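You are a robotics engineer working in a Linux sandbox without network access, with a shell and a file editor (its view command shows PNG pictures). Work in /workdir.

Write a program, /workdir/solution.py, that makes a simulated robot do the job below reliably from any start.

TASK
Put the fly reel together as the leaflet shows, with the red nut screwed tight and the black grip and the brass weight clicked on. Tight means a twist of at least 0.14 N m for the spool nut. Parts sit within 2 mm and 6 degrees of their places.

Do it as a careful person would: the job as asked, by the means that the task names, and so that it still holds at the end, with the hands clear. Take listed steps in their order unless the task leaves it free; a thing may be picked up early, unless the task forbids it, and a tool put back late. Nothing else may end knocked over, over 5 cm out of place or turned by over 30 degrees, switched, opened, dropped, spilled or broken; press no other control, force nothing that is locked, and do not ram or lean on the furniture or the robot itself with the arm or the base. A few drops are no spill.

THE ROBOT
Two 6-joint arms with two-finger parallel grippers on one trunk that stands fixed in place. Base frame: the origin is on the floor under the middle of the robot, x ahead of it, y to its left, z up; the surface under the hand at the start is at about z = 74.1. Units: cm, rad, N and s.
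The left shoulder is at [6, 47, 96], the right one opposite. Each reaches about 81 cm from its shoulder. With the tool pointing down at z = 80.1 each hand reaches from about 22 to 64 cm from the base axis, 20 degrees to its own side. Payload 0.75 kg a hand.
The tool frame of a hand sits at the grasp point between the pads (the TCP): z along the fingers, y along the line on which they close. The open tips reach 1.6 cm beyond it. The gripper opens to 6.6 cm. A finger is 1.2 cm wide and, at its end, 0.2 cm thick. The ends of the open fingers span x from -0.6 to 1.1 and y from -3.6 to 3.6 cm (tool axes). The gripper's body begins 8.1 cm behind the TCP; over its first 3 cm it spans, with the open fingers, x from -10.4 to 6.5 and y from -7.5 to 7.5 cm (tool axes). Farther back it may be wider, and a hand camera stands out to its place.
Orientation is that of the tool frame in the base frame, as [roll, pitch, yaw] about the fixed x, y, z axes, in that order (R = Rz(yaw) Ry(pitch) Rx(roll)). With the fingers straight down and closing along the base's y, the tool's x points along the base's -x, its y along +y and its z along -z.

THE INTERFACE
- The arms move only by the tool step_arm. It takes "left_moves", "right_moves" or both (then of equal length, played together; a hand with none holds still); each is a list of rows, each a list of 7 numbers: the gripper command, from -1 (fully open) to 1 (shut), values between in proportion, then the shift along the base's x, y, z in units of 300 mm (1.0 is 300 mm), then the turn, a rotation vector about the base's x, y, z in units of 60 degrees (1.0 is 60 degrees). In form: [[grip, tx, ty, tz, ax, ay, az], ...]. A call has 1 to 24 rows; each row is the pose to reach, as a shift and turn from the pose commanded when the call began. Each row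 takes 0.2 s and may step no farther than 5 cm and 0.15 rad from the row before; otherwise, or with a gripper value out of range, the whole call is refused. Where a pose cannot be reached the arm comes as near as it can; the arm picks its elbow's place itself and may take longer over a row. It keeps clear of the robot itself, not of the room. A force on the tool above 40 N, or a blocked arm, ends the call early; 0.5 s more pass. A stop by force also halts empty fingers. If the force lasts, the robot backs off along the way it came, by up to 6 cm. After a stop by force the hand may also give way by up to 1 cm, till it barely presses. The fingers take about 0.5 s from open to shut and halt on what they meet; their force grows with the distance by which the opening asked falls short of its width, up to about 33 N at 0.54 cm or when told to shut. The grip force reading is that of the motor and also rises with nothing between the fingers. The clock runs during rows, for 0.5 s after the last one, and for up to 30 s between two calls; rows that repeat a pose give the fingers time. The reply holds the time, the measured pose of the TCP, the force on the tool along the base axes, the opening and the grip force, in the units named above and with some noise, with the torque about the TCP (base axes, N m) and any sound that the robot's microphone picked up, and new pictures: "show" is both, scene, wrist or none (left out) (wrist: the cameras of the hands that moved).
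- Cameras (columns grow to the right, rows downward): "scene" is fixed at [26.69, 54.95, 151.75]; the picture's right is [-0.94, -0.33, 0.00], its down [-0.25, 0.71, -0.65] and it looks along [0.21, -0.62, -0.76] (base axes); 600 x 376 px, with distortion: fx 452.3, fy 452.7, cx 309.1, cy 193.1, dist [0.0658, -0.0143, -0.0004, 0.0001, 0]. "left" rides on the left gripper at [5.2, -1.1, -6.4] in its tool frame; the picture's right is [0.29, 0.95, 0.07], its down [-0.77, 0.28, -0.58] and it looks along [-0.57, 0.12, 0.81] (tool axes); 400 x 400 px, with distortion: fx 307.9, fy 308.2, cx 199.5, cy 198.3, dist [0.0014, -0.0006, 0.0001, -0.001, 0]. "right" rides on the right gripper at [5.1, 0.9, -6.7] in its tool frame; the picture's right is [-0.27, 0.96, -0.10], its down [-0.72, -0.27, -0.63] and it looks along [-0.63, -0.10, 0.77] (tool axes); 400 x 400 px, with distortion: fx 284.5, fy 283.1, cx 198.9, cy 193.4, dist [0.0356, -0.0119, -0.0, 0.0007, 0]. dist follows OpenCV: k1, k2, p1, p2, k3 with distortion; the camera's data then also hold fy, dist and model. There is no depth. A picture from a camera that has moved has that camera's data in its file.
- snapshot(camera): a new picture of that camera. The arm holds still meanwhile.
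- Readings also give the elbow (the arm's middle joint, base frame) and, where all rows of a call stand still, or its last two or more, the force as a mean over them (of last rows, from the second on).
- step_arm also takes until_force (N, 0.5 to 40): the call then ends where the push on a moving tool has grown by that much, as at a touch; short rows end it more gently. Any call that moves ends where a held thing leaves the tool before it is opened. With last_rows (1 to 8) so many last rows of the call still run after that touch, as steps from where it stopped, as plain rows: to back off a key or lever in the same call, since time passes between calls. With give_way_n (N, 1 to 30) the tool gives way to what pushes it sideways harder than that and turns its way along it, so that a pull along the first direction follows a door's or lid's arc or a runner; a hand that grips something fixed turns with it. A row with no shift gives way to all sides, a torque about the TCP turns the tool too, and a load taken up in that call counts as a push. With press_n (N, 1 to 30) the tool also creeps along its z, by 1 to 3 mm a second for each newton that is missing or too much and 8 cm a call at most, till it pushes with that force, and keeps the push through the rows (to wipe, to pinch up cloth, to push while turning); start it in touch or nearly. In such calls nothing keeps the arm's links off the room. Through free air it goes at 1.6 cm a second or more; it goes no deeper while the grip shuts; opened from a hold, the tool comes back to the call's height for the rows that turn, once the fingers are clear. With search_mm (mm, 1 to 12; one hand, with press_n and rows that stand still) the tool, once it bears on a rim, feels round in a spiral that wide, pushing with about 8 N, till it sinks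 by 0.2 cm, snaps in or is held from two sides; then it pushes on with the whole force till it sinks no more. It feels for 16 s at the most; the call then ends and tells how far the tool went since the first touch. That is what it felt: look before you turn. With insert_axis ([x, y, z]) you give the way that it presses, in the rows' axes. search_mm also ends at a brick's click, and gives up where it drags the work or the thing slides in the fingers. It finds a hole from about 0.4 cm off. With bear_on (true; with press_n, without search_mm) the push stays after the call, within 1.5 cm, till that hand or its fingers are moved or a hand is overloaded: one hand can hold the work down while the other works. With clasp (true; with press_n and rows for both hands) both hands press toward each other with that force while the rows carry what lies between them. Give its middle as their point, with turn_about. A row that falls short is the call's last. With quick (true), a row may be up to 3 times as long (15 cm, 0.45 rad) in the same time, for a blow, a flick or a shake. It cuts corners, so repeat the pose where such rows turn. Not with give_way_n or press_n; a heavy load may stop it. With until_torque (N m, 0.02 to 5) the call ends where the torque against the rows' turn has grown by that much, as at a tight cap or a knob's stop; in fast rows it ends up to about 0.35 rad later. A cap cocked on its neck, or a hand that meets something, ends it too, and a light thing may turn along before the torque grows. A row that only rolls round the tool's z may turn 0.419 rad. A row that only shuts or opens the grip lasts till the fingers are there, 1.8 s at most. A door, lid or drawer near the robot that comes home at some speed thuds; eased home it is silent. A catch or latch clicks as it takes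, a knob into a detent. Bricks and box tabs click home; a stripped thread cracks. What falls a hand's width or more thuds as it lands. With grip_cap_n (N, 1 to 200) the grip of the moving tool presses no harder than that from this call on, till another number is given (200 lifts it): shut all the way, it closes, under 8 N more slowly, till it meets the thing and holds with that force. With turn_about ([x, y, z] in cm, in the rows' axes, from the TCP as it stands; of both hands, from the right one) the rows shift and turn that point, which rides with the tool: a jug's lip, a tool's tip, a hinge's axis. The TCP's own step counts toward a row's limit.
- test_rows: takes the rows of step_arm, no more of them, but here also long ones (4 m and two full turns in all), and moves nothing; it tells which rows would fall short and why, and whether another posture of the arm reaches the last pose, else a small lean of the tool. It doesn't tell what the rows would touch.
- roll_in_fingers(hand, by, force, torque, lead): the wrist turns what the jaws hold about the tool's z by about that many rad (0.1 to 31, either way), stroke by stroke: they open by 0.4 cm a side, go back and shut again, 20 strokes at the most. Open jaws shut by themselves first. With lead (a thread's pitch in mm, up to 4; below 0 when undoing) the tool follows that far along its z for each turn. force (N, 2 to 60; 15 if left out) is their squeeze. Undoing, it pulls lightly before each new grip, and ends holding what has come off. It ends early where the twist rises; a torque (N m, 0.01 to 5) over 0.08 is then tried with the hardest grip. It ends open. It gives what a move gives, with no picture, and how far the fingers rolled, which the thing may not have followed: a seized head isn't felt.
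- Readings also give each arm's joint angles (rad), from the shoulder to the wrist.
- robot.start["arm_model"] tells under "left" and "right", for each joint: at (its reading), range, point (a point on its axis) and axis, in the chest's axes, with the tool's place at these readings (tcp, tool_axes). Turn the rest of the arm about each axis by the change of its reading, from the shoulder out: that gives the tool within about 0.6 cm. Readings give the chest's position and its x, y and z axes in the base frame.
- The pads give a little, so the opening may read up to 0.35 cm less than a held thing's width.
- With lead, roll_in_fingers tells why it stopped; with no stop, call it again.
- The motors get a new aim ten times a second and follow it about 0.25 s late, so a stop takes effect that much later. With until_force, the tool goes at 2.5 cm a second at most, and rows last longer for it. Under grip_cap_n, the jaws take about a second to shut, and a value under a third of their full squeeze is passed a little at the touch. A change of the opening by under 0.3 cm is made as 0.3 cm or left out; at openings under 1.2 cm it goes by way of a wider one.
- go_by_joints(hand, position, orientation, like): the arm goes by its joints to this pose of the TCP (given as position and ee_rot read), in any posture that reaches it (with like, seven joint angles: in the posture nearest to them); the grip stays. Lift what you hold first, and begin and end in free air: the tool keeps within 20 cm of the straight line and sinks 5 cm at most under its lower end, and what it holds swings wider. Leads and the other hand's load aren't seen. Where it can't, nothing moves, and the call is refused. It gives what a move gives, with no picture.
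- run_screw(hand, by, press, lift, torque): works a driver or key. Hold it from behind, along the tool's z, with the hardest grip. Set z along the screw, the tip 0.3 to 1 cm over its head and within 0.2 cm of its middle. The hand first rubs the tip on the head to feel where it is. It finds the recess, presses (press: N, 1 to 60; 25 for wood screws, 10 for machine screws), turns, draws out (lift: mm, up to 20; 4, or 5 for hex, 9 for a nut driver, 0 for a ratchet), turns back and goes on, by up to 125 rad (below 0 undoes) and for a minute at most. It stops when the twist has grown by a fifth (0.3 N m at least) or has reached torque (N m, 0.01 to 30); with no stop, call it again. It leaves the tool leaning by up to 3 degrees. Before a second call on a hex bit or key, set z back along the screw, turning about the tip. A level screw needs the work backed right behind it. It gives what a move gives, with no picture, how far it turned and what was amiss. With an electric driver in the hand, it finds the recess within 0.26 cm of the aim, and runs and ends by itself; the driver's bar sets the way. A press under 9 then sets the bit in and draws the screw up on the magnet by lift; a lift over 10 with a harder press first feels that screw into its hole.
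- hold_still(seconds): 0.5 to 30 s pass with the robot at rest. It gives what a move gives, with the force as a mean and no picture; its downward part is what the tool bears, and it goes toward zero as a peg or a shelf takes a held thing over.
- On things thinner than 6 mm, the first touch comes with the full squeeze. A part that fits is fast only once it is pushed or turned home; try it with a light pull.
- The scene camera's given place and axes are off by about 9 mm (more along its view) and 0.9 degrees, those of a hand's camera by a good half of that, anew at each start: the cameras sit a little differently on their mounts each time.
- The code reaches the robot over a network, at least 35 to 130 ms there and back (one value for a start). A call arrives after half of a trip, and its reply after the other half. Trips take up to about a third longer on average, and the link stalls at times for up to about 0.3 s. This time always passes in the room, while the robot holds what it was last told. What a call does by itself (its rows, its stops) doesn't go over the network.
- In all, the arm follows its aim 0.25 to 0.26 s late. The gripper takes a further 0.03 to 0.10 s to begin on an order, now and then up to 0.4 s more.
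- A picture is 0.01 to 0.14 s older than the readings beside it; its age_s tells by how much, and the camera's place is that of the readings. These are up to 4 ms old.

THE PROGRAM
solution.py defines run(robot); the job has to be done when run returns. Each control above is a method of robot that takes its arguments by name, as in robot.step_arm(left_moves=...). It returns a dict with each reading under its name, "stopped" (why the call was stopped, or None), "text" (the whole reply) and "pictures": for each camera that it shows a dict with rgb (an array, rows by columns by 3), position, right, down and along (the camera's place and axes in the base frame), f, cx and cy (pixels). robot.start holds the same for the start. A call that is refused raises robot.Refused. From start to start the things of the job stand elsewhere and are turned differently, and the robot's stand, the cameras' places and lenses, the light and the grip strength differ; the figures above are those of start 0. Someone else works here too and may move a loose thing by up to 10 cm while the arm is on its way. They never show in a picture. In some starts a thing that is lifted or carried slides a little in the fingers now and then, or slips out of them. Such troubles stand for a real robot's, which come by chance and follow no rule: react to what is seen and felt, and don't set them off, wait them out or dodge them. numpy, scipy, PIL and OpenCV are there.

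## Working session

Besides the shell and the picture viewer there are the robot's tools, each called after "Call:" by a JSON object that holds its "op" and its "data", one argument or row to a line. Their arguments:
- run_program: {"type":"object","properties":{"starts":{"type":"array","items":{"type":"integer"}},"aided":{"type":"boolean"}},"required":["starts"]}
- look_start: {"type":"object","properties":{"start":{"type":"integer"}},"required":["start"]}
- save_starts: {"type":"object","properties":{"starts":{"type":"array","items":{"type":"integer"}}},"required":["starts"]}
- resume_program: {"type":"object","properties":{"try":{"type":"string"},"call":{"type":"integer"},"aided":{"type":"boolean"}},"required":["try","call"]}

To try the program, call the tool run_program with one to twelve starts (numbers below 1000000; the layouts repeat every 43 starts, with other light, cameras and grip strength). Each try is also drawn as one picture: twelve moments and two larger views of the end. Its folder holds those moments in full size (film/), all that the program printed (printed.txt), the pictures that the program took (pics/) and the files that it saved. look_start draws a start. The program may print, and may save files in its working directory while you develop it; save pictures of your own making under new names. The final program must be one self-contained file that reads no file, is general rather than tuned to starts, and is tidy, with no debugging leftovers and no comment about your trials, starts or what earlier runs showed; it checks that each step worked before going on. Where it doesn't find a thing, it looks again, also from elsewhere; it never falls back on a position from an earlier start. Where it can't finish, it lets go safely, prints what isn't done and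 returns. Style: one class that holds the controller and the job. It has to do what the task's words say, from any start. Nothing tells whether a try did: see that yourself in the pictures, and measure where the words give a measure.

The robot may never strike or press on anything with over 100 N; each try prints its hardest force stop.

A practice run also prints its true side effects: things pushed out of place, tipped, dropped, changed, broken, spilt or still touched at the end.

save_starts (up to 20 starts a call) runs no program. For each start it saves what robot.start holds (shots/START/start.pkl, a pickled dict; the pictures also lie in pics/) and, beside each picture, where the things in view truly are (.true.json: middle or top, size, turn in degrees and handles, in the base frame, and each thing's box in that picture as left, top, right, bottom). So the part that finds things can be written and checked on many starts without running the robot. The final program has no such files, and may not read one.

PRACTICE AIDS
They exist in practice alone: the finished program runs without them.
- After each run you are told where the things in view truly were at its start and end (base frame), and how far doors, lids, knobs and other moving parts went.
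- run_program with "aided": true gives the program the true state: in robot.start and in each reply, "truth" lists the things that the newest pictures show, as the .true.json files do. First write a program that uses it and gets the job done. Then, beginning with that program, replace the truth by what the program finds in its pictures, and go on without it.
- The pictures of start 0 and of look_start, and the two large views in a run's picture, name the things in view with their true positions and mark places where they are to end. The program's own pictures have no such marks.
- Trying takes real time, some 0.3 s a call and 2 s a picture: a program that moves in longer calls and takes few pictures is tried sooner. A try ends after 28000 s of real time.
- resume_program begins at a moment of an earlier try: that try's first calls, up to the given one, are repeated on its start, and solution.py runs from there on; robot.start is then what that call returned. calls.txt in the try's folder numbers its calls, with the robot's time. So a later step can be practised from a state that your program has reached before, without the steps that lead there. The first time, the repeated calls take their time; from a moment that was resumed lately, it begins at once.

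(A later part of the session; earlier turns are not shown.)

```bash
cd /workdir; sed -n '/===== weight/,/===== true_up/p' runs/029_start20/debug.txt | grep -v " lower \| press " | cut -c1-160; grep -B6 "Setback" runs/029_start29/debug.txt | cut -c1-150; for r in 028_start12 028_start15 029_start21 029_start19; do echo $r; sed -n '/===== nut/,/===== grip/p' runs/$r/debug.txt | grep twist | tail -11 | awk '{printf "%s:%s ", $3, $NF} END {print ""}' | tr -d ']'; grep -m1 "grasp nut" runs/$r/debug.txt; done
```

```text
456 ===== weight t 922.30 cpu 91.07
459 locate weight 0.83 | TRUE weight [-0.36  0.55 -0.36] tilt 1/0
459 plan weight inf left [57.08 -6.45 74.94] [-0.01 -0.   -1.  ] [35.16 -0.48 79.68] [ 0.  0. -1.]
459 move weight 2.97 right [57.09 -6.59 74.93] [ 0.36  0.21 -0.91] [ 47.37 -14.48  75.36] [ 0.43  0.   -0.9 ]
460 track weight 0.88 [1.] [-0.04 -0.02  0.  ] | TRUE weight [-0.4   0.53 -0.36] tilt 1/0
461 track weight 0.87 [1. 1.] [-0.    0.01  0.  ] | TRUE weight [-0.4   0.54 -0.36] tilt 1/0
462 track weight 0.83 [1. 1.] [0.01 0.03 0.  ] | TRUE weight [-0.39  0.57 -0.36] tilt 1/0
464 pick [-0.09 -0.1  -0.15]
465 grasp weight 1.30 28.10
467 inspect weight [ 0.75  0.65 -0.12  0.3 ] [0.01 0.01 0.01] [ 0.01 -0.   -0.01] | TRUE weight [-0.26  0.45 -0.39] tilt 0/1
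475 locate weight 0.52 | TRUE weight [-0.26  0.58  0.84] tilt 1/0
475 plan weight 2.05 right [ 47.77 -14.78  76.44] [-0.   -0.01 -1.  ] [34.89 -0.76 79.68] [ 0. -0. -1.]
476 track weight 0.69 [1.] [ 0.18  0.31 -0.  ] | TRUE weight [-0.08  0.88  0.84] tilt 1/0
477 track weight 0.55 [1. 1.] [ 0.03  0.04 -0.  ] | TRUE weight [-0.05  0.92  0.84] tilt 1/0
478 track weight 0.29 [1. 1.] [ 0.08  0.17 -0.  ] | TRUE weight [0.03 1.09 0.84] tilt 1/0
Setback: the weight is not where it was.
484 track spool 0.84 [0.87 0.82] [ 0.02  0.01 -0.05] | TRUE spool [-0.42  0.43 -0.34] tilt 0/0 dyaw 1
486 locate weight 0.40 | TRUE weight [-0.27  0.58  0.93] tilt 0/0
486 plan weight 1.89 right [ 47.83 -14.8   76.53] [ 0. -0. -1.] [34.9  -0.75 79.63] [ 0. -0. -1.]
487 track weight 0.67 [1.] [ 0.1   0.38 -0.  ] | TRUE weight [-0.17  0.96  0.93] tilt 0/0
488 track weight 0.53 [1. 1.] [ 0.05  0.05 -0.  ] | TRUE weight [-0.12  1.01  0.93] tilt 0/0
489 track weight 0.38 [1. 1.] [ 0.16  0.11 -0.  ] | TRUE weight [0.05 1.12 0.93] tilt 0/0
490 pick [-0.04 -0.05  0.06]
491 grasp weight 0.00 22.20
Setback: the fingers missed the weight.
495 track spool 0.83 [0.89 0.83] [-0.03 -0.03  0.1 ] | TRUE spool [-0.45  0.4  -0.24] tilt 0/0 dyaw 1
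497 locate weight 0.58 | TRUE weight [-0.22  0.61  0.66] tilt 1/0
497 plan weight 2.18 right [ 48.1  -14.28  76.26] [-0.01 -0.01 -1.  ] [35.01 -0.26 79.73] [ 0.  0. -1.]
498 track weight 0.69 [1.] [-0.45 -0.15 -0.  ] | TRUE weight [-0.67  0.46  0.66] tilt 1/0
499 track weight 0.65 [1. 1.] [ 0.   -0.01 -0.  ] | TRUE weight [-0.66  0.45  0.66] tilt 1/0
500 track weight 0.45 [1. 1.] [-0.13 -0.09 -0.  ] | TRUE weight [-0.8   0.36  0.66] tilt 1/0
502 pick [-0.05 -0.07  0.07]
503 grasp weight 0.00 22.10
Setback: the fingers missed the weight.
509 track spool 0.85 [0.9  0.82] [ 0.02  0.02 -0.07] | TRUE spool [-0.43  0.42 -0.31] tilt 0/0 dyaw 1
511 locate weight 0.79 | TRUE weight [-0.28  0.58 -0.43] tilt 1/0
511 plan weight 2.28 right [ 47.97 -14.26  75.17] [-0.01 -0.01 -1.  ] [35.05 -0.24 79.66] [ 0.  0. -1.]
512 track weight 0.79 [1.] [-0.01 -0.    0.  ] | TRUE weight [-0.29  0.58 -0.43] tilt 1/0
513 track weight 0.79 [1. 1.] [-0.01  0.01 -0.  ] | TRUE weight [-0.3   0.59 -0.43] tilt 1/0
514 track weight 0.75 [1. 1.] [0.02 0.02 0.  ] | TRUE weight [-0.28  0.61 -0.43] tilt 1/0
514 pick [-0.03  0.02  0.03]
515 grasp weight 1.28 27.80
517 inspect weight [0.73 0.63 0.5  0.28] [ 0.03 -0.01  0.02] [-0.05  0.03  0.  ] | TRUE weight [-0.41  0.45 -0.41] tilt 0/1
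517 track spool 0.86 [0.38] [-0.04  0.03  0.01] | TRUE spool [-0.47  0.45 -0.3 ] tilt 0/0 dyaw 1
518 inspect weight [0.67 0.57 0.42 0.23] [ 0.01 -0.    0.  ] [-0.07  0.02  0.  ] | TRUE weight [-0.37  0.42 -0.4 ] tilt 0/1
518 track spool 0.83 [0.27] [ 0.01 -0.04 -0.05] | TRUE spool [-0.46  0.41 -0.35] tilt 0/0 dyaw 1
   # 526 ['heard: snap']
532 track spool 0.80 [0.7  0.56 0.65] [-0.   -0.09  0.02] | TRUE spool [-0.46  0.42 -0.33] tilt 0/1 dyaw 0
532 gauge weight 0.66 [ 0.01 -0.07 -0.14] [-0.45 -0.14] [0.64 0.7  0.65] | TRUE weight [-0.57  0.41 -0.43] tilt 0/1
532 ===== true_up t 1074.50 cpu 102.42
65 station 7.12 1.68
65 move frame 2.35 right [41.2  -0.96 79.79] [ 0.11  0.18 -0.98] [37.58 -6.15 79.73] [ 0.11  0.19 -0.98]
66 track frame 0.78 [0.69] [-0.03 -0.01  0.03] | TRUE frame [-0.18  0.62 -0.11] tilt 0/0 dyaw 0
67 track frame 0.81 [0.68 0.62] [ 0. -0.  0.] | TRUE frame [-0.17  0.62 -0.11] tilt 0/0 dyaw 0
68 track frame 0.84 [0.62 0.55] [ 0.01  0.01 -0.02] | TRUE frame [-0.17  0.63 -0.13] tilt 0/0 dyaw 0
70 pick [0.14 0.13 0.46]
Setback: something keeps the fingers from the frame.
028_start12
0.04:0.18 0.04:0.16 0.04:0.15 0.04: 0.55:0.17 0.04:0.19 0.04: 0.04:0.17 0.04:0.23 0.04:0.23 0.04:0.21 
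242 grasp nut 2.57 26.00
028_start15
0.55:0.04 0.55:0.05 0.55:0.09 0.55:0.12 0.55:0.16 0.04:0.19 0.04:0.16 0.04:0.18 0.04:0.22 0.04:0.21 0.04:0.24 
263 grasp nut 2.56 33.00
029_start21
0.55:0.06 0.55:0.06 0.55:0.05 0.55:0.06 0.55:0.16 0.04:0.21 0.04:0.21 0.04:0.23 0.04: 0.04:0.21 0.04:0.22 
265 grasp nut 2.55 33.30
029_start19
0.55:0.02 0.55:0.07 0.55:0.09 0.55:0.04 0.55:0.22 0.04: 0.04: 0.04:0.21 0.04:0.17 0.04:0.25 0.04:0.28 
254 grasp nut 2.56 29.80
```

```bash
cd /workdir && ls && wc -l src/* && cat mk.sh mkfinal.sh && cat src/00_head.py
```

```text
dev
mk.sh
mkfinal.sh
mkres.sh
old
pics
runs
shots
solution.py
src
start0
v
   25 src/00_head.py
   82 src/05_shapes.py
  209 src/10_geometry.py
  312 src/20_vision.py
  180 src/30_motion.py
  330 src/40_seeing.py
  343 src/50_handling.py
  143 src/60_job.py
 1624 total
cat src/*.py "$@" dev/log.py > solution.py; python -c "import solution"
cat src/*.py | grep -v '^ *DEBUG(' > solution.py; python -c "import solution"; awk 'length>120{print FILENAME": "FNR": "length}' solution.py; grep -n DEBUG solution.py
"""Puts a fly reel together with two arms, guided by the cameras on their hands (cm, rad, N)."""

import itertools

import cv2
import numpy as np
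from numpy.linalg import inv, norm
from scipy.optimize import least_squares
from scipy.spatial.transform import Rotation

HANDS = ("left", "right")
DROOP = np.array([0, -1.4, 6.3, 0, 0, 0]) / 1000            # steady lag of each joint
FRICTION = np.array([2.8, 7.5, 8, 3.6, 4.5, 3.4]) / 1000    # lag against the way it last moved
STIFFNESS = np.array([43, 265, 227, 10.4, 37, 10.4]) * 100  # N cm per rad
WIDE = 6.6    # full opening of the jaws
SLOPE = 0.47  # lean of the leaflet
TIPS = 1.67   # the fingertips along the tool's z
SEEN = 0.36   # the least agreement of an outline with a picture that counts as seeing a thing
TIGHT = 0.215  # N m read at the wrist: the twist asked for, and the wrist's own friction on top
HOME = 0.3    # how far above its seat a part that is home may seem to be
TRUNK_FRONT, TRUNK_TOP = 16.5, 84.5
ERROR_SIZES = np.r_[0.022, 0.014, 0.016, 0.045, 0.025, 0.04,  # joint zeros; then sag, base tilt, camera shift and turn
                    [0.007] * 6, [0.01] * 2, [0.04] * 3, [0.008] * 3]
```

```bash
cd /workdir && cat src/40_seeing.py
```

```text
    # ------------------------------------------------------------ seeing

    def shot(self, hand):
        """The hand's picture in the last reply, made ready for edge work."""
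        picture = self.reply["pictures"][hand]
        return dict(picture, **prepared(picture["rgb"]), dist=[float(term) for term in picture["dist"]], hand=hand,
                    read=self.read(hand), width=self.reply[hand + "_grip_width"], held=self.held.get(hand))

    def lens(self, hand, errors):
        """The camera in the tool's axes; what is left of its error turns about the fingertips."""
        return shift(z=TIPS) @ nudge(errors[14:]) @ shift(z=-TIPS) @ self.mount[hand]

    def view(self, shot):
        """A shot with the camera's pose as now known, the fingers masked, and the things that may hide others."""
        hand, arm, errors = shot["hand"], self.arm[shot["hand"]], self.errors[shot["hand"]]
        tool = tool_pose(arm, shot["read"] + misreading(arm, shot["read"], errors))
        clear = np.pad(np.ones(np.subtract(shot["field"].shape, 6), np.uint8), 3)
        for side in -1, 1:
            corners = np.add(FINGER_CORNERS, (0, shot["width"] / 2, 0)) * (1, side, 1)
            pixels = project(shot, carry(inv(self.mount[hand]), corners)).astype(np.int32)
            cv2.fillConvexPoly(clear, cv2.convexHull(pixels), 0)
        around = [(SHAPES[name], place) for name, place in self.places.items() if "solid" in self.shapes[name]]
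        if shot["held"]:
            around.append((SHAPES[shot["held"][0]], tool @ shot["held"][1]))
        return dict(shot, camera=tool @ self.lens(hand, errors), clear=clear > 0, field=shot["field"] * clear,
                    around=around)

    def fit_mount(self, hand, shots):
        """Find how the camera sits on the hand from the edges of the open fingers."""
        fingers, faceted = (dict(lines=[np.add(edge, (0, WIDE / 2, 0)) * (1, side, 1) for edge in edges for side in (-1, 1)])
                            for edges in (FINGER_EDGES, FINGER_EDGES + FINGER_FACETS))
        clear = np.pad(np.ones(np.subtract(shots[0]["field"].shape, 6), bool), 3)
        views = [dict(shot, camera=self.mount[hand], clear=clear, around=()) for shot in shots]
        steady = dict(views[0], field=clear * np.mean([edge_field(shot["image"], 2, 2.2) for shot in shots], axis=0))
        axes = self.mount[hand][:3, :3]
        aside = grid(spread(1.1, 0.06), spread(1.1, 0.06), [0]) @ axes.T
        tool = best_of(slide(faceted, shift(*depth * axes[:, 2]), [steady], aside) for depth in spread(3, 0.1))[1]
        self.mount[hand] = inv(refine(fingers, tool, views, [1] * 3 + [0.002] * 3)) @ self.mount[hand]

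    def calibrate(self):
        """Fit both arms' errors so that all sightings of the frame agree for as long as it stayed in one place."""
        hands, stays, read, seen, doubt = (np.array([shot[key] for shot in self.sightings])
                                           for key in ("hand", "stay", "read", "seen", "doubt"))
        mean = (stays[:, None] == stays) / doubt ** 2
        mean /= mean.sum(1, keepdims=True)
        first = np.unique(stays, return_index=True)[1]

        def places(scaled):
            out = np.zeros_like(seen)
            for hand, errors in zip(HANDS, scaled.reshape(2, -1) * ERROR_SIZES):
                own, arm = hands == hand, self.arm[hand]
                tools = tool_pose(arm, read[own] + misreading(arm, read[own], errors))
                out[own] = tools @ self.lens(hand, errors) @ seen[own]
            return out

        def misses(scaled):
            found = places(scaled)
            phase = 12 * heading(found[:, :, 0])
            facts = np.c_[point(found), 6 * found[:, :2, 2], 0.6 * np.cos(phase), 0.6 * np.sin(phase)]
            off = np.r_[((facts - mean @ facts) / doubt[:, None]).ravel(), (mean[first] @ found[:, :2, 2] / slants).ravel()]
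            return np.r_[off / (1 + (off / 3) ** 2) ** 0.3, scaled]

        start = np.ravel([self.errors[hand] / ERROR_SIZES for hand in HANDS])
        slants = np.c_[[0.002 if self.even(spot, 5.5) else 0.015 for spot in point(places(start)[first])]]
        fit = least_squares(misses, start, max_nfev=12)
        return fit.cost, dict(zip(HANDS, fit.x.reshape(2, -1) * ERROR_SIZES))

    def sight(self, shot):
        """Measure the frame in one shot and calibrate on it; where that fits badly, the frame was moved."""
        shape, view = SHAPES["frame"], self.view(shot)
        score, place = match(shape, greenest([view], self.level), [view], 2.4, 2.4, 0.1, turn=True)
        share, seen = trace(view, shape, place)[3], inv(view["camera"]) @ place
        if score < 0.52 or share < 0.5:
            DEBUG('frame not seen', score, share)
            return
        stay = self.sightings[-1]["stay"] if self.sightings else 0
        doubt = (0.02 + norm(point(seen)) ** 2 / 40000) / share ** 2
        self.sightings.append(dict(shot, stay=stay, seen=seen, doubt=doubt, score=score))
        misfit, errors = self.calibrate()
        DEBUG('frame', shot["hand"], stay, score, share, misfit - self.misfit, point(place - self.places["frame"]))
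        if misfit > self.misfit + 25 and norm(point(place - self.places["frame"])) > 0.8:
            self.sightings[-1]["stay"] += 1
            misfit, errors = self.calibrate()
        self.misfit, self.errors = misfit, errors
        self.places["frame"] = self.view(shot)["camera"] @ seen
        self.level = self.places["frame"][2, 3]

    def review(self):
        """Measure each sighting again, starting from the best one of its stay, and calibrate anew."""
        for shot in self.sightings:
            best = best_of((other["score"] - 3 * other["doubt"], other)
                           for other in self.sightings if other["stay"] == shot["stay"])[1]
            view, guess = self.view(shot), self.view(best)["camera"] @ best["seen"]
            shot["seen"] = inv(view["camera"]) @ match(SHAPES["frame"], guess, [view], 0.3, 0.4, 0.1)[1]
        self.misfit, self.errors = self.calibrate()
        views = [self.view(shot) for shot in self.sightings[-4:] if shot["stay"] == self.sightings[-1]["stay"]]
        guess = views[-1]["camera"] @ views[-1]["seen"]
        self.places["frame"] = match(SHAPES["frame"], guess, views, 0.2, 0.1, turn=True)[1]
        self.level = self.places["frame"][2, 3]

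    def vantages(self, hand, target, distance):
        """Reachable tool poses with room that show a point in the part of the picture that the fingers leave free."""
        yaw, lean = grid(spread(3, 0.25), spread(0.6, 0.15)).T
        tools = pose(hand_turn(yaw, lean), target) @ shift(*-point(self.mount[hand], 0, -0.22 * distance, distance))
        q, rays = joint_angles(self.arm[hand], tools), point(tools @ self.mount[hand]) - target
        good = (leeway(self.arm[hand], q) > 0.05) & (self.room(hand, tools).min(-1) > 2.5)
        good &= (tools[:, 2, 3] > self.level + 8.5) & (rays[:, 2] > 0.5 * distance)
        good &= target[0] + rays[:, 0] / rays[:, 2] * (TRUNK_TOP - target[2]) > TRUNK_FRONT + 1
        return dict(tool=tools[good], q=q[good], yaw=yaw[good], lean=lean[good], ray=rays[good] / distance)

    def look_from(self, hand, vantages, costs):
        if not len(costs):
            raise RuntimeError(f"the {hand} hand has no place to look from")
        self.jaws[hand] = WIDE
        self.travel(hand, vantages["tool"][self.jittered(costs).argmin()], "wrist")
        return self.shot(hand)

    def look_at(self, target, count=2, nearest=17):
        """Shots of a point from different sides, as close as there is room, by the hand that is better placed."""
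        for distance in np.arange(nearest, 40, 1.5):
            options = {hand: self.vantages(hand, target, distance) for hand in HANDS}
            choices = {hand: min(len(options[hand]["q"]), 25) for hand in HANDS}
            if max(choices.values()) >= 12:
                break
        hand = max(HANDS, key=lambda hand: 2 * choices[hand] + 10 * min(choices[hand], 8)
                   - norm(point(self.tool(hand)) - target))
        vantages, shots = options[hand], []
        costs = 2 * (1 - vantages["ray"][:, 2])
        for _ in range(count):
            shots.append(self.look_from(hand, vantages, costs + 0.3 * norm(vantages["q"] - self.joints(hand), axis=1)))
            ray = (point(self.tool(hand) @ self.mount[hand]) - target) / distance
            costs = costs + 4 * beyond(0.6, norm(vantages["ray"] - ray, axis=1))
        return shots

    def jittered(self, costs):
        """Costs with some chance added after a setback, so that the next try goes another way."""
        return costs + 0.4 * self.setbacks * self.dice.random(np.shape(costs))

    def inside_mat(self, spots):
        """How far points lie within the mat's edge."""
        return ((13, 27) - np.abs(carry(inv(self.places["mat"]), spots)[..., :2])).min(-1)

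    def even(self, spot, radius):
        """Whether a thing of some radius lies level at a spot, not across the mat's edge."""
        return "mat" in self.places and not -radius < self.inside_mat(spot)[0] < radius / 3

    def find_leaflet(self, views):
        """Place the leaflet on the leaning plane that holds most of the marks seen above the table."""
        marks = print_marks(views) - (0, 0, self.level)
        marks = marks[(marks[:, 2] > 2.5) & (marks[:, 2] < 28) & (np.abs(marks[:, 0] - 70) < 30)]
        planes = []
        for turn in about(2, spread(0.7, 0.02)) @ about(1, SLOPE):
            depth, side = (marks @ turn)[:, :2].T
            for far in np.arange(25, 90, 0.4):
                on = np.abs(depth - far) < 0.6
                planes.append((on.sum(), (turn, far, side[on])))
        count, (turn, far, side) = best_of(planes)
        DEBUG('leaflet', count, len(marks))
        if count >= 25:
            low, high = np.percentile(side, (2, 98))
            slack = max(42 - (high - low), 2)
            self.shapes["leaflet"] = dict(boxes=[((0, low - slack, 0), (10, high + slack, 30))])
            self.places["leaflet"] = pose(turn, (*turn[:2, 0] * far / np.cos(SLOPE) ** 2, self.level))

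    def find_board(self, name, field, views):
        """Place the mat or the washer rest where a map's edges best follow its rectangle."""
        shape = SHAPES[name]
        points, tangents = outline(shape, np.array([0, 0, 200.0]), CELL)
        score, spot, yaw = max((*peaks(echo(field, points @ about(2, -yaw), tangents @ about(2, -yaw), 0.3), 1)[0], yaw)
                               for yaw in np.arange(-1, 1, 0.04))
        DEBUG(name, score)
        self.places[name] = refine(shape, pose(about(2, yaw), (*spot, self.level)), views,
                                   (0.5, 0.5, 0.01, 0.001, 0.001, 0.05), reaches=(8, 5, 3))

    def examine(self, name, foot, views, reach, depth):
        """Try a part in each attitude near a point, in the best views of it; gives agreement and pose."""
        shape, fits = SHAPES[name], []
        views = sorted(views, key=lambda view: norm(point(view["camera"]) - foot) ** 2 / (view["camera"][2, 3] - foot[2]))
        views = list(itertools.islice((view for view in views if trace(view, shape, shift(*foot))[3] > 0.6), 4))
        for rarity, guess in attitudes(shape, foot) if views else ():
            score, place = match(shape, guess, views, reach, depth, turn=True)
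            if place[2, 2] < -0.7:  # on its head, a part shows its bore
                score += 0.5 * slide(dict(rings=[(0, 0, shape["bore"], 0)]), place, views)[0]
            score -= 0.4 * beyond(self.level - 0.5, underside(shape, place)[2])
            fits.append((score - rarity - off_colour(name, place, views) - 0.12 / len(views) ** 2, place))
        return best_of(fits)

    def detect(self, name, views, maps):
        """Look for a part all over the table, in top views at several heights; gives its pose, or None."""
        top, spots = {"spool": 2.4, "grip": 1.0}.get(name, SHAPES[name]["height"]), []
        near = carry(self.places["mat"], SHAPES["mat"]["lines"])[..., 0].min()
        for z in (z for z in maps if -0.7 < z - top < 1.9):
            for score, spot in peaks(likeness(name, *maps[z]), 100):
                column = np.c_[[spot] * 2, self.level + np.array([0.1, 1.4])]
                score -= 0.5 * beyond(2, self.gaps(column, but=("mat", "rest", "trunk")).min())
                score -= min(0.05 * beyond(near + 1, spot[0]), 0.3) + 0.5 * beyond(18, spot[0])
                score -= 0.1 * beyond(np.abs(spot), (68, 44)).sum()
                score -= 0.25 * sum(other == name and norm(wrong[:2] - spot) < 2 for other, wrong in self.mistaken)
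                if name == "grip":  # the trough between the rest's rails is as dark as the grip
                    score -= beyond(0.4, distance_to(SHAPES["rest"], carry(inv(self.places["rest"]), column))[1])
                spots.append((score, np.r_[spot, self.level + max(z - top, 0)]))
        spots.sort(key=lambda entry: -entry[0])
        fits = [(score, *self.examine(name, spot, views, 0.5, 0.4)) for score, spot in spots[:8]
                if score > spots[0][0] - 0.2]
        DEBUG(name, [np.r_[f[:2], middle(SHAPES[name], f[2]), f[2][2, 2]].round(2).tolist() for f in sorted(fits, key=lambda f: -f[0] - f[1])[:3] if f[2] is not None])
        DEBUG(keep=(spots, fits))
        return best_of((rough + fine, place) for rough, fine, place in fits)[1]

    def scan(self):
        """Shots of the whole table from above."""
        shots = []
        for hand, side in zip(HANDS, (1, -1)):
            for x, y in (24, 34), (39, 34), (54, 34), (54, 19), (54, 4), (39, 4), (24, 4), (24, 19), (39, 19):
                vantages = self.vantages(hand, np.array([x, side * y, self.level]), 30)
                costs = np.abs(vantages["yaw"]) + 3 * np.abs(vantages["lean"] - (x - 69) / 100)
                if len(costs):
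                    shots.append(self.look_from(hand, vantages, costs))
        return shots

    def take_stock(self, shots):
        """Find the furniture and all loose parts in the shots of a scan."""
        loose = [name for name in ("spool", "gear", "washer", "nut", "weight", "bearing", "grip") if name not in self.built]
        self.places = {name: place for name, place in self.places.items() if name not in loose}
        views = [self.view(shot) for shot in shots]
        maps = {z: top_view(views, self.level + z) for z in (0.3, 1.1, 2.1)}
        self.find_leaflet(views)
        for name in "mat", "rest":
            self.find_board(name, maps[0.3][1], views)
        for name in loose:
            place = self.detect(name, views, maps)
            if place is not None:
                self.places[name] = place
                for view in views:
                    view["around"].append((SHAPES[name], place))
                DEBUG(check=(name, place))

    def seat(self, name, above=0.0):
        """A part's pose on its peg."""
        base, x, _, home = PEGS[name]
        return self.places[base] @ shift(x, 0, home + above)

    def on_reel(self, name):
        """Whether a thing was last known to be within the frame's rim."""
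        return name in self.places and norm(point(self.places[name] - self.places["frame"])[:2]) < 4.5

    def note(self, name, place):
        """Keep a thing's new pose; the frame and all that is on it move as one."""
        reel = [other for other in ("frame", *PEGS) if self.on_reel(other)]
        moved = shift(*point(place - self.places.get(name, place)))
        self.places.update({other: moved @ self.places[other] for other in reel if name in reel}, **{name: place})
        self.places.update({other: self.seat(other) for other in self.built if PEGS[other][0] == "spool"})

    def track(self, name, shots, reach=0.8, turn=False, depth=0.3):
        """Measure a thing anew near its known pose, a small one at its known height; gives the difference."""
        shape, known, views = SHAPES[name], self.places[name], [self.view(shot) for shot in shots]
        score, place = match(shape, known, views, reach, depth * (shape["radius"] > 4), 0.005, turn)
        DEBUG('track', name, score, [round(trace(v, shape, place)[3], 2) for v in views], middle(shape, place - known), check=(name, place))
        if score < SEEN:
            raise RuntimeError(f"the {name} is not where it was")
        self.note(name, pins_told_apart(place, views) if turn and name == "spool" else place)
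        return middle(shape, place - known)

    def locate(self, name):
        """Look closely at a loose part; where it is not, search the table again."""
        shape = SHAPES[name]
        for _ in range(3):
            if name not in self.places:
                self.take_stock(self.scan())
            if name not in self.places:
                break
            known = self.places[name]
            shots = self.look_at(middle(shape, known), 2 + lying(known), 16 + shape["radius"])
            views = [self.view(shot) for shot in shots]
            score, place = self.examine(name, underside(shape, known), views, 1.2, 0.5)
            DEBUG('locate', name, score, check=(name, place))
            if score > SEEN:
                self.places[name] = pins_told_apart(place, views) if name == "spool" else place
                return
            self.mistaken.append((name, middle(shape, self.places.pop(name))))
        raise RuntimeError(f"the {name} is nowhere to be seen")

    def find_reel(self):
        """Look at the reel as far as it is built; where it is not, search the table for it."""
        name = "spool" if "spool" in self.built else "frame"
        try:
            self.track(name, self.look_at(point(self.places[name]), 2, 22), 2.5, turn=True)
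        except RuntimeError:
            views, height = [self.view(shot) for shot in self.scan()], self.places[name][2, 3]
            spot = point(greenest(views, height))
            if name == "spool":
                spot[:2] = peaks(likeness(name, *top_view(views, height + 2.4)), 1)[0][1]
            self.note(name, pose(self.places[name][:3, :3], spot))
            self.track(name, self.look_at(spot, 2, 22), 2.5, turn=True)

    def find_foot(self):
        """Measure how the spool and the frame are turned; of the frame, only the foot shows beside the spool."""
        shape, shots = SHAPES["frame"], self.look_at(point(self.places["frame"], y=2.5, z=2), 3, 21)
        self.track("spool", shots, turn=True)
        views, foot = [self.view(shot) for shot in shots], dict(lines=shape["lines"], solid=shape["solid"])
        turns = pose(about(2, spread(np.pi, 0.03)), point(self.places["spool"], z=-PEGS["spool"][3]))
        score, place = best_of((evidence(foot, place, views), place) for place in turns)
        if score < 0.8:
            raise RuntimeError("the frame's foot is not to be seen")
        self.places["frame"] = refine(shape, place, views, (0.3, 0.3, 0.2, 0.005, 0.005, 0.1))
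        DEBUG('foot', score, check=("frame", self.places["frame"]))

    def gauge(self, name):
        """Look at a part's peg; gives how far above its seat the part is there, or None if it is not on it."""
        shape, (base, _, tip, home) = SHAPES[name], PEGS[name]
        shots = self.look_at(point(self.seat(name, shape["height"])), 3, 16 + shape["radius"])
        needed = SEEN - 0.04 if name in self.places else SEEN + 0.08
        self.places[name] = self.seat(name)
        try:
            self.track(base, shots, 1.5, turn=base == "spool", depth=0.3 * (name != "spool"))
        finally:
            del self.places[name]
        views = [self.view(shot) for shot in shots]
        starts = self.seat(name) @ pose(about(2, np.arange(0, 0.5, 0.131) if name == "spool" else [0]))
        rough, aside = suited(views, shape, self.seat(name)), grid(spread(0.1, 0.1), spread(0.1, 0.1), [0])
        place = best_of(slide(shape, start @ shift(z=z), rough, aside)
                        for start in starts for z in np.arange(0, tip - home, 0.2))[1]
        score, place = match(shape, place, views, 0.1, 0.2, 0.05, turn=name == "spool")
        score = (score + min(slide(shape, place, [view])[0] for view in rough)) / 2 - off_colour(name, place, views)
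        off = point(inv(self.seat(name)) @ place)
        DEBUG('gauge', name, score, off, np.degrees(place[:2, 2]), [slide(shape, place, [view])[0] for view in rough], check=(name, place))
        if score < needed or norm(off[:2]) > 0.35:
            return None
        self.places[name] = place
        return off[2]
```

```bash
cd /workdir && cat src/50_handling.py
```

```text
    # ------------------------------------------------------------ planning

    def awkwardness(self, hand, tools, name, width, slack=2.0):
        """What it costs to take or leave a part at tool poses: little leeway, little room, much lean."""
        arm, costs = self.arm[hand], np.full(tools.shape[:-2], np.inf)
        free = np.min([leeway(arm, joint_angles(arm, at))
                       for at in (tools, tools @ shift(z=-6), shift(z=8) @ tools)], axis=0)
        slant = np.arccos(np.clip(-tools[..., 2, 2], -1, 1))
        good = (free > 0.06) & (slant < 0.85)
        gaps = np.minimum(*(self.room(hand, tools[good], width + more, but=("mat", name)) for more in (0, slack)))
        small = set(self.places) - {"trunk", "leaflet"} | {name}
        body = self.room(hand, np.array([tools[good], tools[good] @ shift(z=-6)]), width, but=small).min((0, -1))
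        costs[good] = (4 * beyond(0.35, free[good]) + 1.5 * slant[good] + (beyond(1, gaps) ** 2).sum(-1)
                       + 30 * beyond(0.1, gaps.min(-1)) + beyond(1.5, body) ** 2 + 30 * beyond(0.3, body))
        return costs

    def plan(self, name, foot, tilt=0.0, leans=spread(0.77, 0.11), facing=None, hands=HANDS):
        """The cheapest way to bring a loose part onto a point with its axis at a tilt: cost, hand and two tool poses.

        With no tilt, a part that lies on its side is taken by its ends and stays on its side.
        """
        shape, place, plans = SHAPES[name], self.places[name], []
        axis, circle = place[:3, 2], np.arange(-12, 12) * np.pi / 12
        if tilt is None:
            yaw, lean = grid(heading(axis) + circle[np.abs(np.cos(circle)) < 0.3], leans).T
            tilt, swing, hold = np.pi / 2, 0, middle(shape, place)
        else:
            yaw, lean = grid(heading(axis) + np.array([0, np.pi]) if lying(place) else circle, leans).T
            swing = tilt - np.arctan2(axis[0] * np.cos(yaw) + axis[1] * np.sin(yaw), axis[2])
            hold = point(place, z=shape["hold"] if axis[2] > -0.7 else shape["height"] - shape["hold"])
        takes = pose(hand_turn(yaw, lean + swing), hold) @ inv(PINCH)
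        grasps = (inv(takes) @ place)[:, None]
        width = span(shape, grasps[0, 0])
        spins = circle + (0 if facing is None else facing - heading(place[:, 0]))
        leaves = pose(hand_turn(yaw[:, None] + spins, lean[:, None]), foot + (0, 0, half_height(shape, np.cos(tilt))))
        leaves = leaves @ pose(np.eye(3), -middle(shape, grasps))
        askew = np.abs(grasps[..., 1, 2]) * norm(grasps[..., ::2, 2], axis=-1)
        costs = 0.05 * np.abs(wrap(spins)) + (facing is not None) * np.abs(circle) ** 0.5 + 12 * askew
        if name == "spool":
            costs += 2 * grasps[..., 1, 0] ** 4
        if abs(np.sin(tilt)) > 0.5:  # left on its side, it has to be easy to stand up next
            head = heading((leaves @ grasps)[..., 2])
            onward = pose([hand_turn(head, -np.pi / 4), hand_turn(head + np.pi, np.pi / 4)], point(leaves @ PINCH))
            costs += np.min([self.awkwardness(hand, onward @ inv(PINCH), name, shape["width"]) for hand in HANDS],
                            axis=(0, 1), initial=30)
        for hand in hands:
            total = costs + self.jittered(self.awkwardness(hand, takes, name, width))[:, None]
            rows = np.isfinite(total[:, 0])
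            total[rows] += self.awkwardness(hand, leaves[rows], name, width, 1.3)
            take, leave = np.unravel_index(total.argmin(), total.shape)
            plans.append((total[take, leave], hand, takes[take], leaves[take, leave]))
        return min(plans, key=lambda plan: plan[0])

    def upright_hand(self, name, spot, opening):
        """The handiest hand and tool pose to pinch a part at a point from straight above."""
        tools = pose(hand_turn(spread(3, 0.25), 0), spot) @ inv(PINCH)
        costs = np.array([self.awkwardness(hand, tools, name, opening, 1)
                          + 0.3 * norm(np.nan_to_num(joint_angles(self.arm[hand], tools)) - self.joints(hand), axis=1)
                          for hand in HANDS])
        side, best = np.unravel_index(self.jittered(costs).argmin(), costs.shape)
        return HANDS[side], tools[best]

    def free_spots(self, name, start):
        """Points on the mat for a thing that is now at the start, with their costs; the start itself comes last."""
        spots = np.vstack([carry(self.places["mat"], grid(spread(11, 1), spread(25, 1), [0])), start])
        radius, reaches = SHAPES[name]["radius"], self.reaches(spots)
        if name == "frame":
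            remote = beyond(reaches.min(0), 52) + 0.2 * np.clip(reaches.max(0) - 55, 0, 15)
        else:
            remote = beyond(reaches[HANDS.index(self.reel_hand()[0])], 53)
        gaps = self.gaps(spots + (0, 0, 0.15), but=("mat", name)) - radius
        costs = (remote + beyond(29, spots[:, 0]) + beyond(4, gaps) ** 2 + 30 * beyond(2.2, gaps)
                 + beyond(3 + radius / 2, self.inside_mat(spots)) ** 2 + 0.05 * norm(spots - start, axis=1))
        return spots, costs

    def plan_move(self, name):
        """A way to set a loose thing down where it is easier to reach, and nearer to upright."""
        place, plans = self.places[name], []
        spots, costs = self.free_spots(name, point(place))
        facing = heading(place[:, 0]) if name == "frame" else None
        tilts = [0] if place[2, 2] > 0.7 else [0, np.pi / 2, -np.pi / 2, None if lying(place) else np.pi]
        for hand, reach in zip(HANDS, self.reaches(spots)):
            left = (costs + 0.2 * beyond(reach, 55) + beyond(reach, 66))[:-1]
            for _ in range(3 + len(tilts) if reach[-1] < 80 else 0):
                best = left.argmin()
                for tilt in tilts:
                    cost, *way = self.plan(name, spots[best], tilt, facing=facing, hands=[hand])
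                    plans.append((cost + costs[best] + (8 if tilt is None else 4 * abs(tilt)), *way))
                left[norm(spots[:-1] - spots[best], axis=1) < 4] = np.inf
        return min(plans, key=lambda plan: plan[0], default=(np.inf, None, None, None))

    # ------------------------------------------------------------ handling

    def grasp(self, hand, name):
        """Shut the jaws on a part, which centres it and squares it between them."""
        shape, width = SHAPES[name], self.set_jaws(hand, 0)
        grasp = inv(self.tool(hand)) @ self.places[name]
        DEBUG('grasp', name, width, self.reply[hand + "_gripper_force"])
        if abs(width - span(shape, grasp)) > 0.35:
            raise RuntimeError(f"the fingers missed the {name}")
        axis, centre = grasp[:3, 2], middle(shape, grasp)
        squared = axis * ((0, 1, 0) if abs(axis[1]) > 0.7 else (1, 0, 1))
        self.held[hand] = name, shift(y=-centre[1]) @ aligned(grasp, axis, squared, centre)
        del self.places[name]

    def pick(self, hand, name, tool):
        """Close in on a loose part along the fingers, measuring it on the way, and lift it."""
        self.jaws[hand] = span(SHAPES[name], inv(tool) @ self.places[name]) + 2
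        self.travel(hand, tool @ shift(z=-6), "wrist")
        shots = []
        for back in 2.5, 0:
            shots.append(self.shot(hand))
            tool = shift(*self.track(name, shots)) @ tool
            self.line(hand, tool @ shift(z=-back), show="wrist")
        tool = shift(*self.track(name, [shots[-1], self.shot(hand)], 0.3)) @ tool
        for _ in range(2):
            if norm(point(tool - self.tool(hand))) > 0.13:
                self.line(hand, tool)
        DEBUG('pick', point(self.tool(hand) - tool))
        if norm(point(tool - self.tool(hand))) > 0.45:
            raise RuntimeError(f"something keeps the fingers from the {name}")
        self.grasp(hand, name)
        self.line(hand, shift(z=4) @ self.tool(hand), 1.0)

    def inspect(self, hand):
        """Measure in the last picture how the held part sits in the fingers, where it may have slid."""
        (name, grasp), tool = self.held[hand], self.tool(hand)
        if not self.holds(hand):
            raise RuntimeError(f"the {name} has slipped")
        shape, known, axes = SHAPES[name], tool @ grasp, tool[:3, :3] @ about(1, -0.6)  # z along the line of sight
        views = suited([self.view(self.shot(hand))], shape, known)
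        aside, down = np.outer(spread(0.8, 0.04), axes[:, 0]), grid([0], [0], np.arange(-1, -0.34, 0.05))
        anyhow = grid(spread(0.9, 0.05), [0], spread(0.8, 0.08)) @ tool[:3, :3].T
        doubt, fits = (0.2, 0.03, 0.02 + 0.03 * shape["radius"], 0.01, 0.012, 0.01), []
        for rarity, offsets in (0, np.zeros((1, 3))), (0.1, aside), (0.1, down), (0.3 / shape["radius"], anyhow):
            start = slide(shape, known, views, offsets)[1]
            score, place = slide(shape, refine(shape, start, views, doubt, axes), views)
            fits.append((score - rarity, place))
        score, place = best_of(fits)
        DEBUG('inspect', name, [f[0] for f in fits], point(inv(tool) @ place - grasp), np.degrees((inv(tool) @ place - grasp)[:3, 2]), check=(name, place))
        if score > SEEN:
            self.held[hand] = name, inv(tool) @ place

    def holding_at(self, hand, goal):
        """The nearest tool pose that has the held part's foot and axis on those of a pose."""
        tool, grasp = self.tool(hand), self.held[hand][1]
        part = tool @ grasp
        return shift(*point(goal - part)) @ aligned(tool, part[:3, 2], goal[:3, 2], point(part))

    def withdraw(self, hand):
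        """Draw the fingers back the way they point."""
        self.line(hand, self.tool(hand) @ shift(z=-6), 1.0)

    def release(self, hand):
        """Ease off and open the jaws just enough to leave the held part where it is."""
        name, grasp = self.held.pop(hand)
        self.line(hand, self.tool(hand))
        self.places[name] = self.tool(hand) @ grasp
        self.set_jaws(hand, span(SHAPES[name], grasp) + 1.3)

    def set_down(self, hand, tool):
        """Carry the held part to a tool pose on the table and leave it there."""
        self.travel(hand, shift(z=4) @ tool, "wrist")
        name, planned = self.held[hand]
        self.inspect(hand)
        if (tool @ planned)[2, 2] > 0.7:
            tool = self.holding_at(hand, shift(*point(tool @ planned)))
        self.line(hand, shift(z=0.8) @ tool)
        self.lower(hand, shift(z=-1.2) @ tool, 0.22)
        self.release(hand)
        self.withdraw(hand)

    def put_aside(self, hand):
        """Set the held part down on a free spot nearby, turned as it is."""
        name, grasp = self.held[hand]
        self.line(hand, shift(z=beyond(self.level + 8, point(self.tool(hand) @ grasp)[2])) @ self.tool(hand))
        foot = underside(SHAPES[name], self.tool(hand) @ grasp)
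        spots, costs = self.free_spots(name, np.r_[foot[:2], self.level])
        tools = pose(np.eye(3), spots - foot) @ self.tool(hand)
        costs += self.awkwardness(hand, tools, name, span(SHAPES[name], grasp), 1.3)
        self.set_down(hand, tools[self.jittered(costs).argmin()])

    def holds(self, hand):
        """Whether the jaws still stand about as wide as the part that they took."""
        if hand not in self.held:
            return False
        name, grasp = self.held[hand]
        return abs(self.reply[hand + "_grip_width"] - span(SHAPES[name], grasp)) < 0.5

    def on_peg(self, hand):
        """Whether the held part has its peg in it."""
        name, grasp = self.held[hand]
        if name == "frame":
            return False
        off = point(inv(self.seat(name)) @ self.tool(hand) @ grasp)
        return norm(off[:2]) < 0.5 and off[2] < PEGS[name][2] - PEGS[name][3] + 0.1

    def move(self, name):
        cost, hand, take, leave = self.plan_move(name)
        DEBUG('move', name, cost, hand, point(take), take[:3, 2], point(leave), leave[:3, 2])
        if cost > 60:
            raise RuntimeError(f"no hand can get at the {name}")
        self.pick(hand, name, take)
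        self.set_down(hand, leave)

    def fetch(self, name):
        """Bring a loose part to just above its peg, by way of the mat if need be; gives the hand that holds it."""
        (base, _, tip, home), radius = PEGS[name], SHAPES[name]["radius"]
        leans = spread(0.66, 0.11) if radius > 1.5 else [0]
        facing = heading(self.places["frame"][:, 0]) if name == "spool" else None
        for moves in range(5):
            self.locate(name)
            cost, hand, take, leave = self.plan(name, point(self.seat(name, 0.5)), 0, leans, facing)
            DEBUG('plan', name, cost, hand, point(take), take[:3, 2], point(leave), leave[:3, 2])
            tipped = not moves and radius < 1.5 and not self.even(point(self.places[name]), radius + 0.6)
            if cost < 12 + 10 * moves and not tipped:
                break
            self.move(name)
        else:
            raise RuntimeError(f"no hand can bring the {name} to its place")
        above = shift(z=tip - home + 2.5) @ leave
        if name == "spool":  # once in the hand, it hides the frame from the camera
            self.travel(hand, above, "wrist")
            self.track(base, [self.shot(hand)])
        self.pick(hand, name, take)
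        self.travel(hand, above, "wrist")
        return hand

    def line_up(self, hand):
        """From the last picture and a nearer one, centre the held part just above the tip of its peg."""
        name = self.held[hand][0]
        base, _, tip, home = PEGS[name]
        for gap, show in (0.9, "wrist"), (0.35, "none"):
            self.inspect(hand)
            if name != "spool":
                self.track(base, [self.shot(hand)])
            self.line(hand, self.holding_at(hand, self.seat(name, tip - home + gap)), show=show)

    def caught(self, hand):
        """Whether a light pull on the held part takes the reel along."""
        base = PEGS[self.held[hand][0]][0]
        self.line(hand, self.tool(hand), show="wrist")
        self.track(base, [self.shot(hand)], turn=True)
        start, places = self.tool(hand), dict(self.places)
        try:
            self.line(hand, shift(z=0.9) @ start, show="wrist")
            self.note(base, shift(*point(self.tool(hand) - start) / 2) @ places[base])
            return self.track(base, [self.shot(hand)])[2] > -0.05
        finally:
            self.places = places
            self.line(hand, start, 0.2)

    def thread(self, hand):
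        """Slide the held part down its peg as far as it goes freely, circling a little where it catches."""
        name = self.held[hand][0]
        _, _, tip, home = PEGS[name]
        for _ in range(2):
            self.line_up(hand)
            goal = self.holding_at(hand, self.seat(name, SLID[name]))
            for radius in 0.12, 0.2, 0.28, 0:
                height = self.lower(hand, goal, 0.3)
                if not height:
                    return
                if radius:
                    self.circle(hand, shift(z=height - 0.2) @ goal, radius, sink=0.2)
            if name != "spool" and self.caught(hand):
                return
            self.line(hand, shift(z=tip - home - SLID[name] + 2) @ goal, show="wrist")
        raise RuntimeError(f"the {name} does not go onto its peg")

    def push_home(self, name, height):
        """Press on top of a part that is on its peg, with the fingertips astride the spindle or shut."""
        opening = 0 if name in CLICK_ON else 1.1
        top = point(self.seat(name, SHAPES[name]["height"]))
        hand, tool = self.upright_hand(name, top + (0, 0, TIPS - PINCH[2, 3]), opening)
        self.jaws[hand] = 2.5 * opening
        self.travel(hand, shift(z=height + 5) @ tool)
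        self.line(hand, shift(z=height + 1) @ tool, show="wrist")
        self.track(PEGS[name][0], [self.shot(hand)])
        tool = shift(*point(self.seat(name, SHAPES[name]["height"])) - top) @ tool
        self.line(hand, shift(z=height + 0.5) @ tool)
        self.set_jaws(hand, opening)
        self.lower(hand, shift(z=-0.3) @ tool, 0.25)
        self.press(hand, name, tool, 31 + 4 * bool(self.setbacks) if name in PUSH_FITS else 11)
        self.line(hand, shift(z=0.4) @ self.tool(hand))
        self.set_jaws(hand, 2.5 * opening)
        self.withdraw(hand)

    def twist(self, hand, angle, push=0.0, show="none"):
        """Turn the hand clockwise about the spindle; gives the torque against that."""
        angles = np.linspace(0, -angle, int(abs(angle) / 0.14) + 2)[1:]
        tool, axis = self.tool(hand), point(self.seat("nut"))
        if hand in self.held:
            tool = self.holding_at(hand, shift(*axis[:2], point(tool @ self.held[hand][1])[2]))
        self.follow(hand, joint_angles(self.arm[hand], turned(tool, about(2, angles), axis)), push, 2 * bool(push), show)
        DEBUG('twist', angle, self.joints(hand)[5], point(self.tool(hand)), self.reply[hand + "_contact_force"], self.reply[hand + "_moment"])
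        return self.reply[hand + "_moment"][2]

    def stroke(self, hand):
        """Turn the held nut as far as the wrist goes; tells whether it came tight on the way."""
        self.twist(hand, 0, 7)
        while self.joints(hand)[5] < 2.1:
            torques = [self.twist(hand, 0.55, 7)]
            for push in (6, 6, 6, 9, 9, 9) if torques[0] > 0.14 else ():
                torques.append(self.twist(hand, 0.04, push))
                if sorted(torques)[-2] > TIGHT + 0.07 * (len(torques) < 7):
                    return True
        return False

    def start_nut(self, hand):
        """Set the held nut on the spindle's end and turn it until the thread has taken it."""
        for _ in range(4):
            self.twist(hand, -2.6 - self.joints(hand)[5], show="wrist")
            self.line_up(hand)
            self.lower(hand, self.holding_at(hand, self.seat("nut")), 0.2)
            self.stroke(hand)
            if self.caught(hand):
                return
            self.line(hand, shift(z=2) @ self.tool(hand))
        raise RuntimeError("the thread does not take the nut")

    def tighten(self, height):
        """Run the nut down its thread, stroke by stroke, until it is tight."""
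        hand, ahead = self.reel_hand()
        tool = pose(hand_turn(ahead + 2.6, 0), point(self.seat("nut", height + 1.5))) @ inv(PINCH)
        self.jaws[hand] = 4.2
        self.travel(hand, shift(z=4) @ tool)
        self.line(hand, tool)
        for _ in range(14):
            self.twist(hand, -2.6 - self.joints(hand)[5], show="wrist")
            self.track("spool", [self.shot(hand)], turn=True)
            height = np.clip(point(inv(self.seat("nut")) @ self.places["nut"])[2], 0, 0.6)
            self.places["nut"] = shift(*point(self.seat("nut", height)))
            yaw = heading(-self.tool(hand)[:, 0])
            self.line(hand, pose(hand_turn(yaw, 0), point(self.places["nut"], z=SHAPES["nut"]["hold"])) @ inv(PINCH))
            self.grasp(hand, "nut")
            tight = self.stroke(hand)
            self.release(hand)
            if tight:
                return self.withdraw(hand)
            self.line(hand, shift(z=0.5) @ self.tool(hand))
        raise RuntimeError("the nut does not come tight")
```

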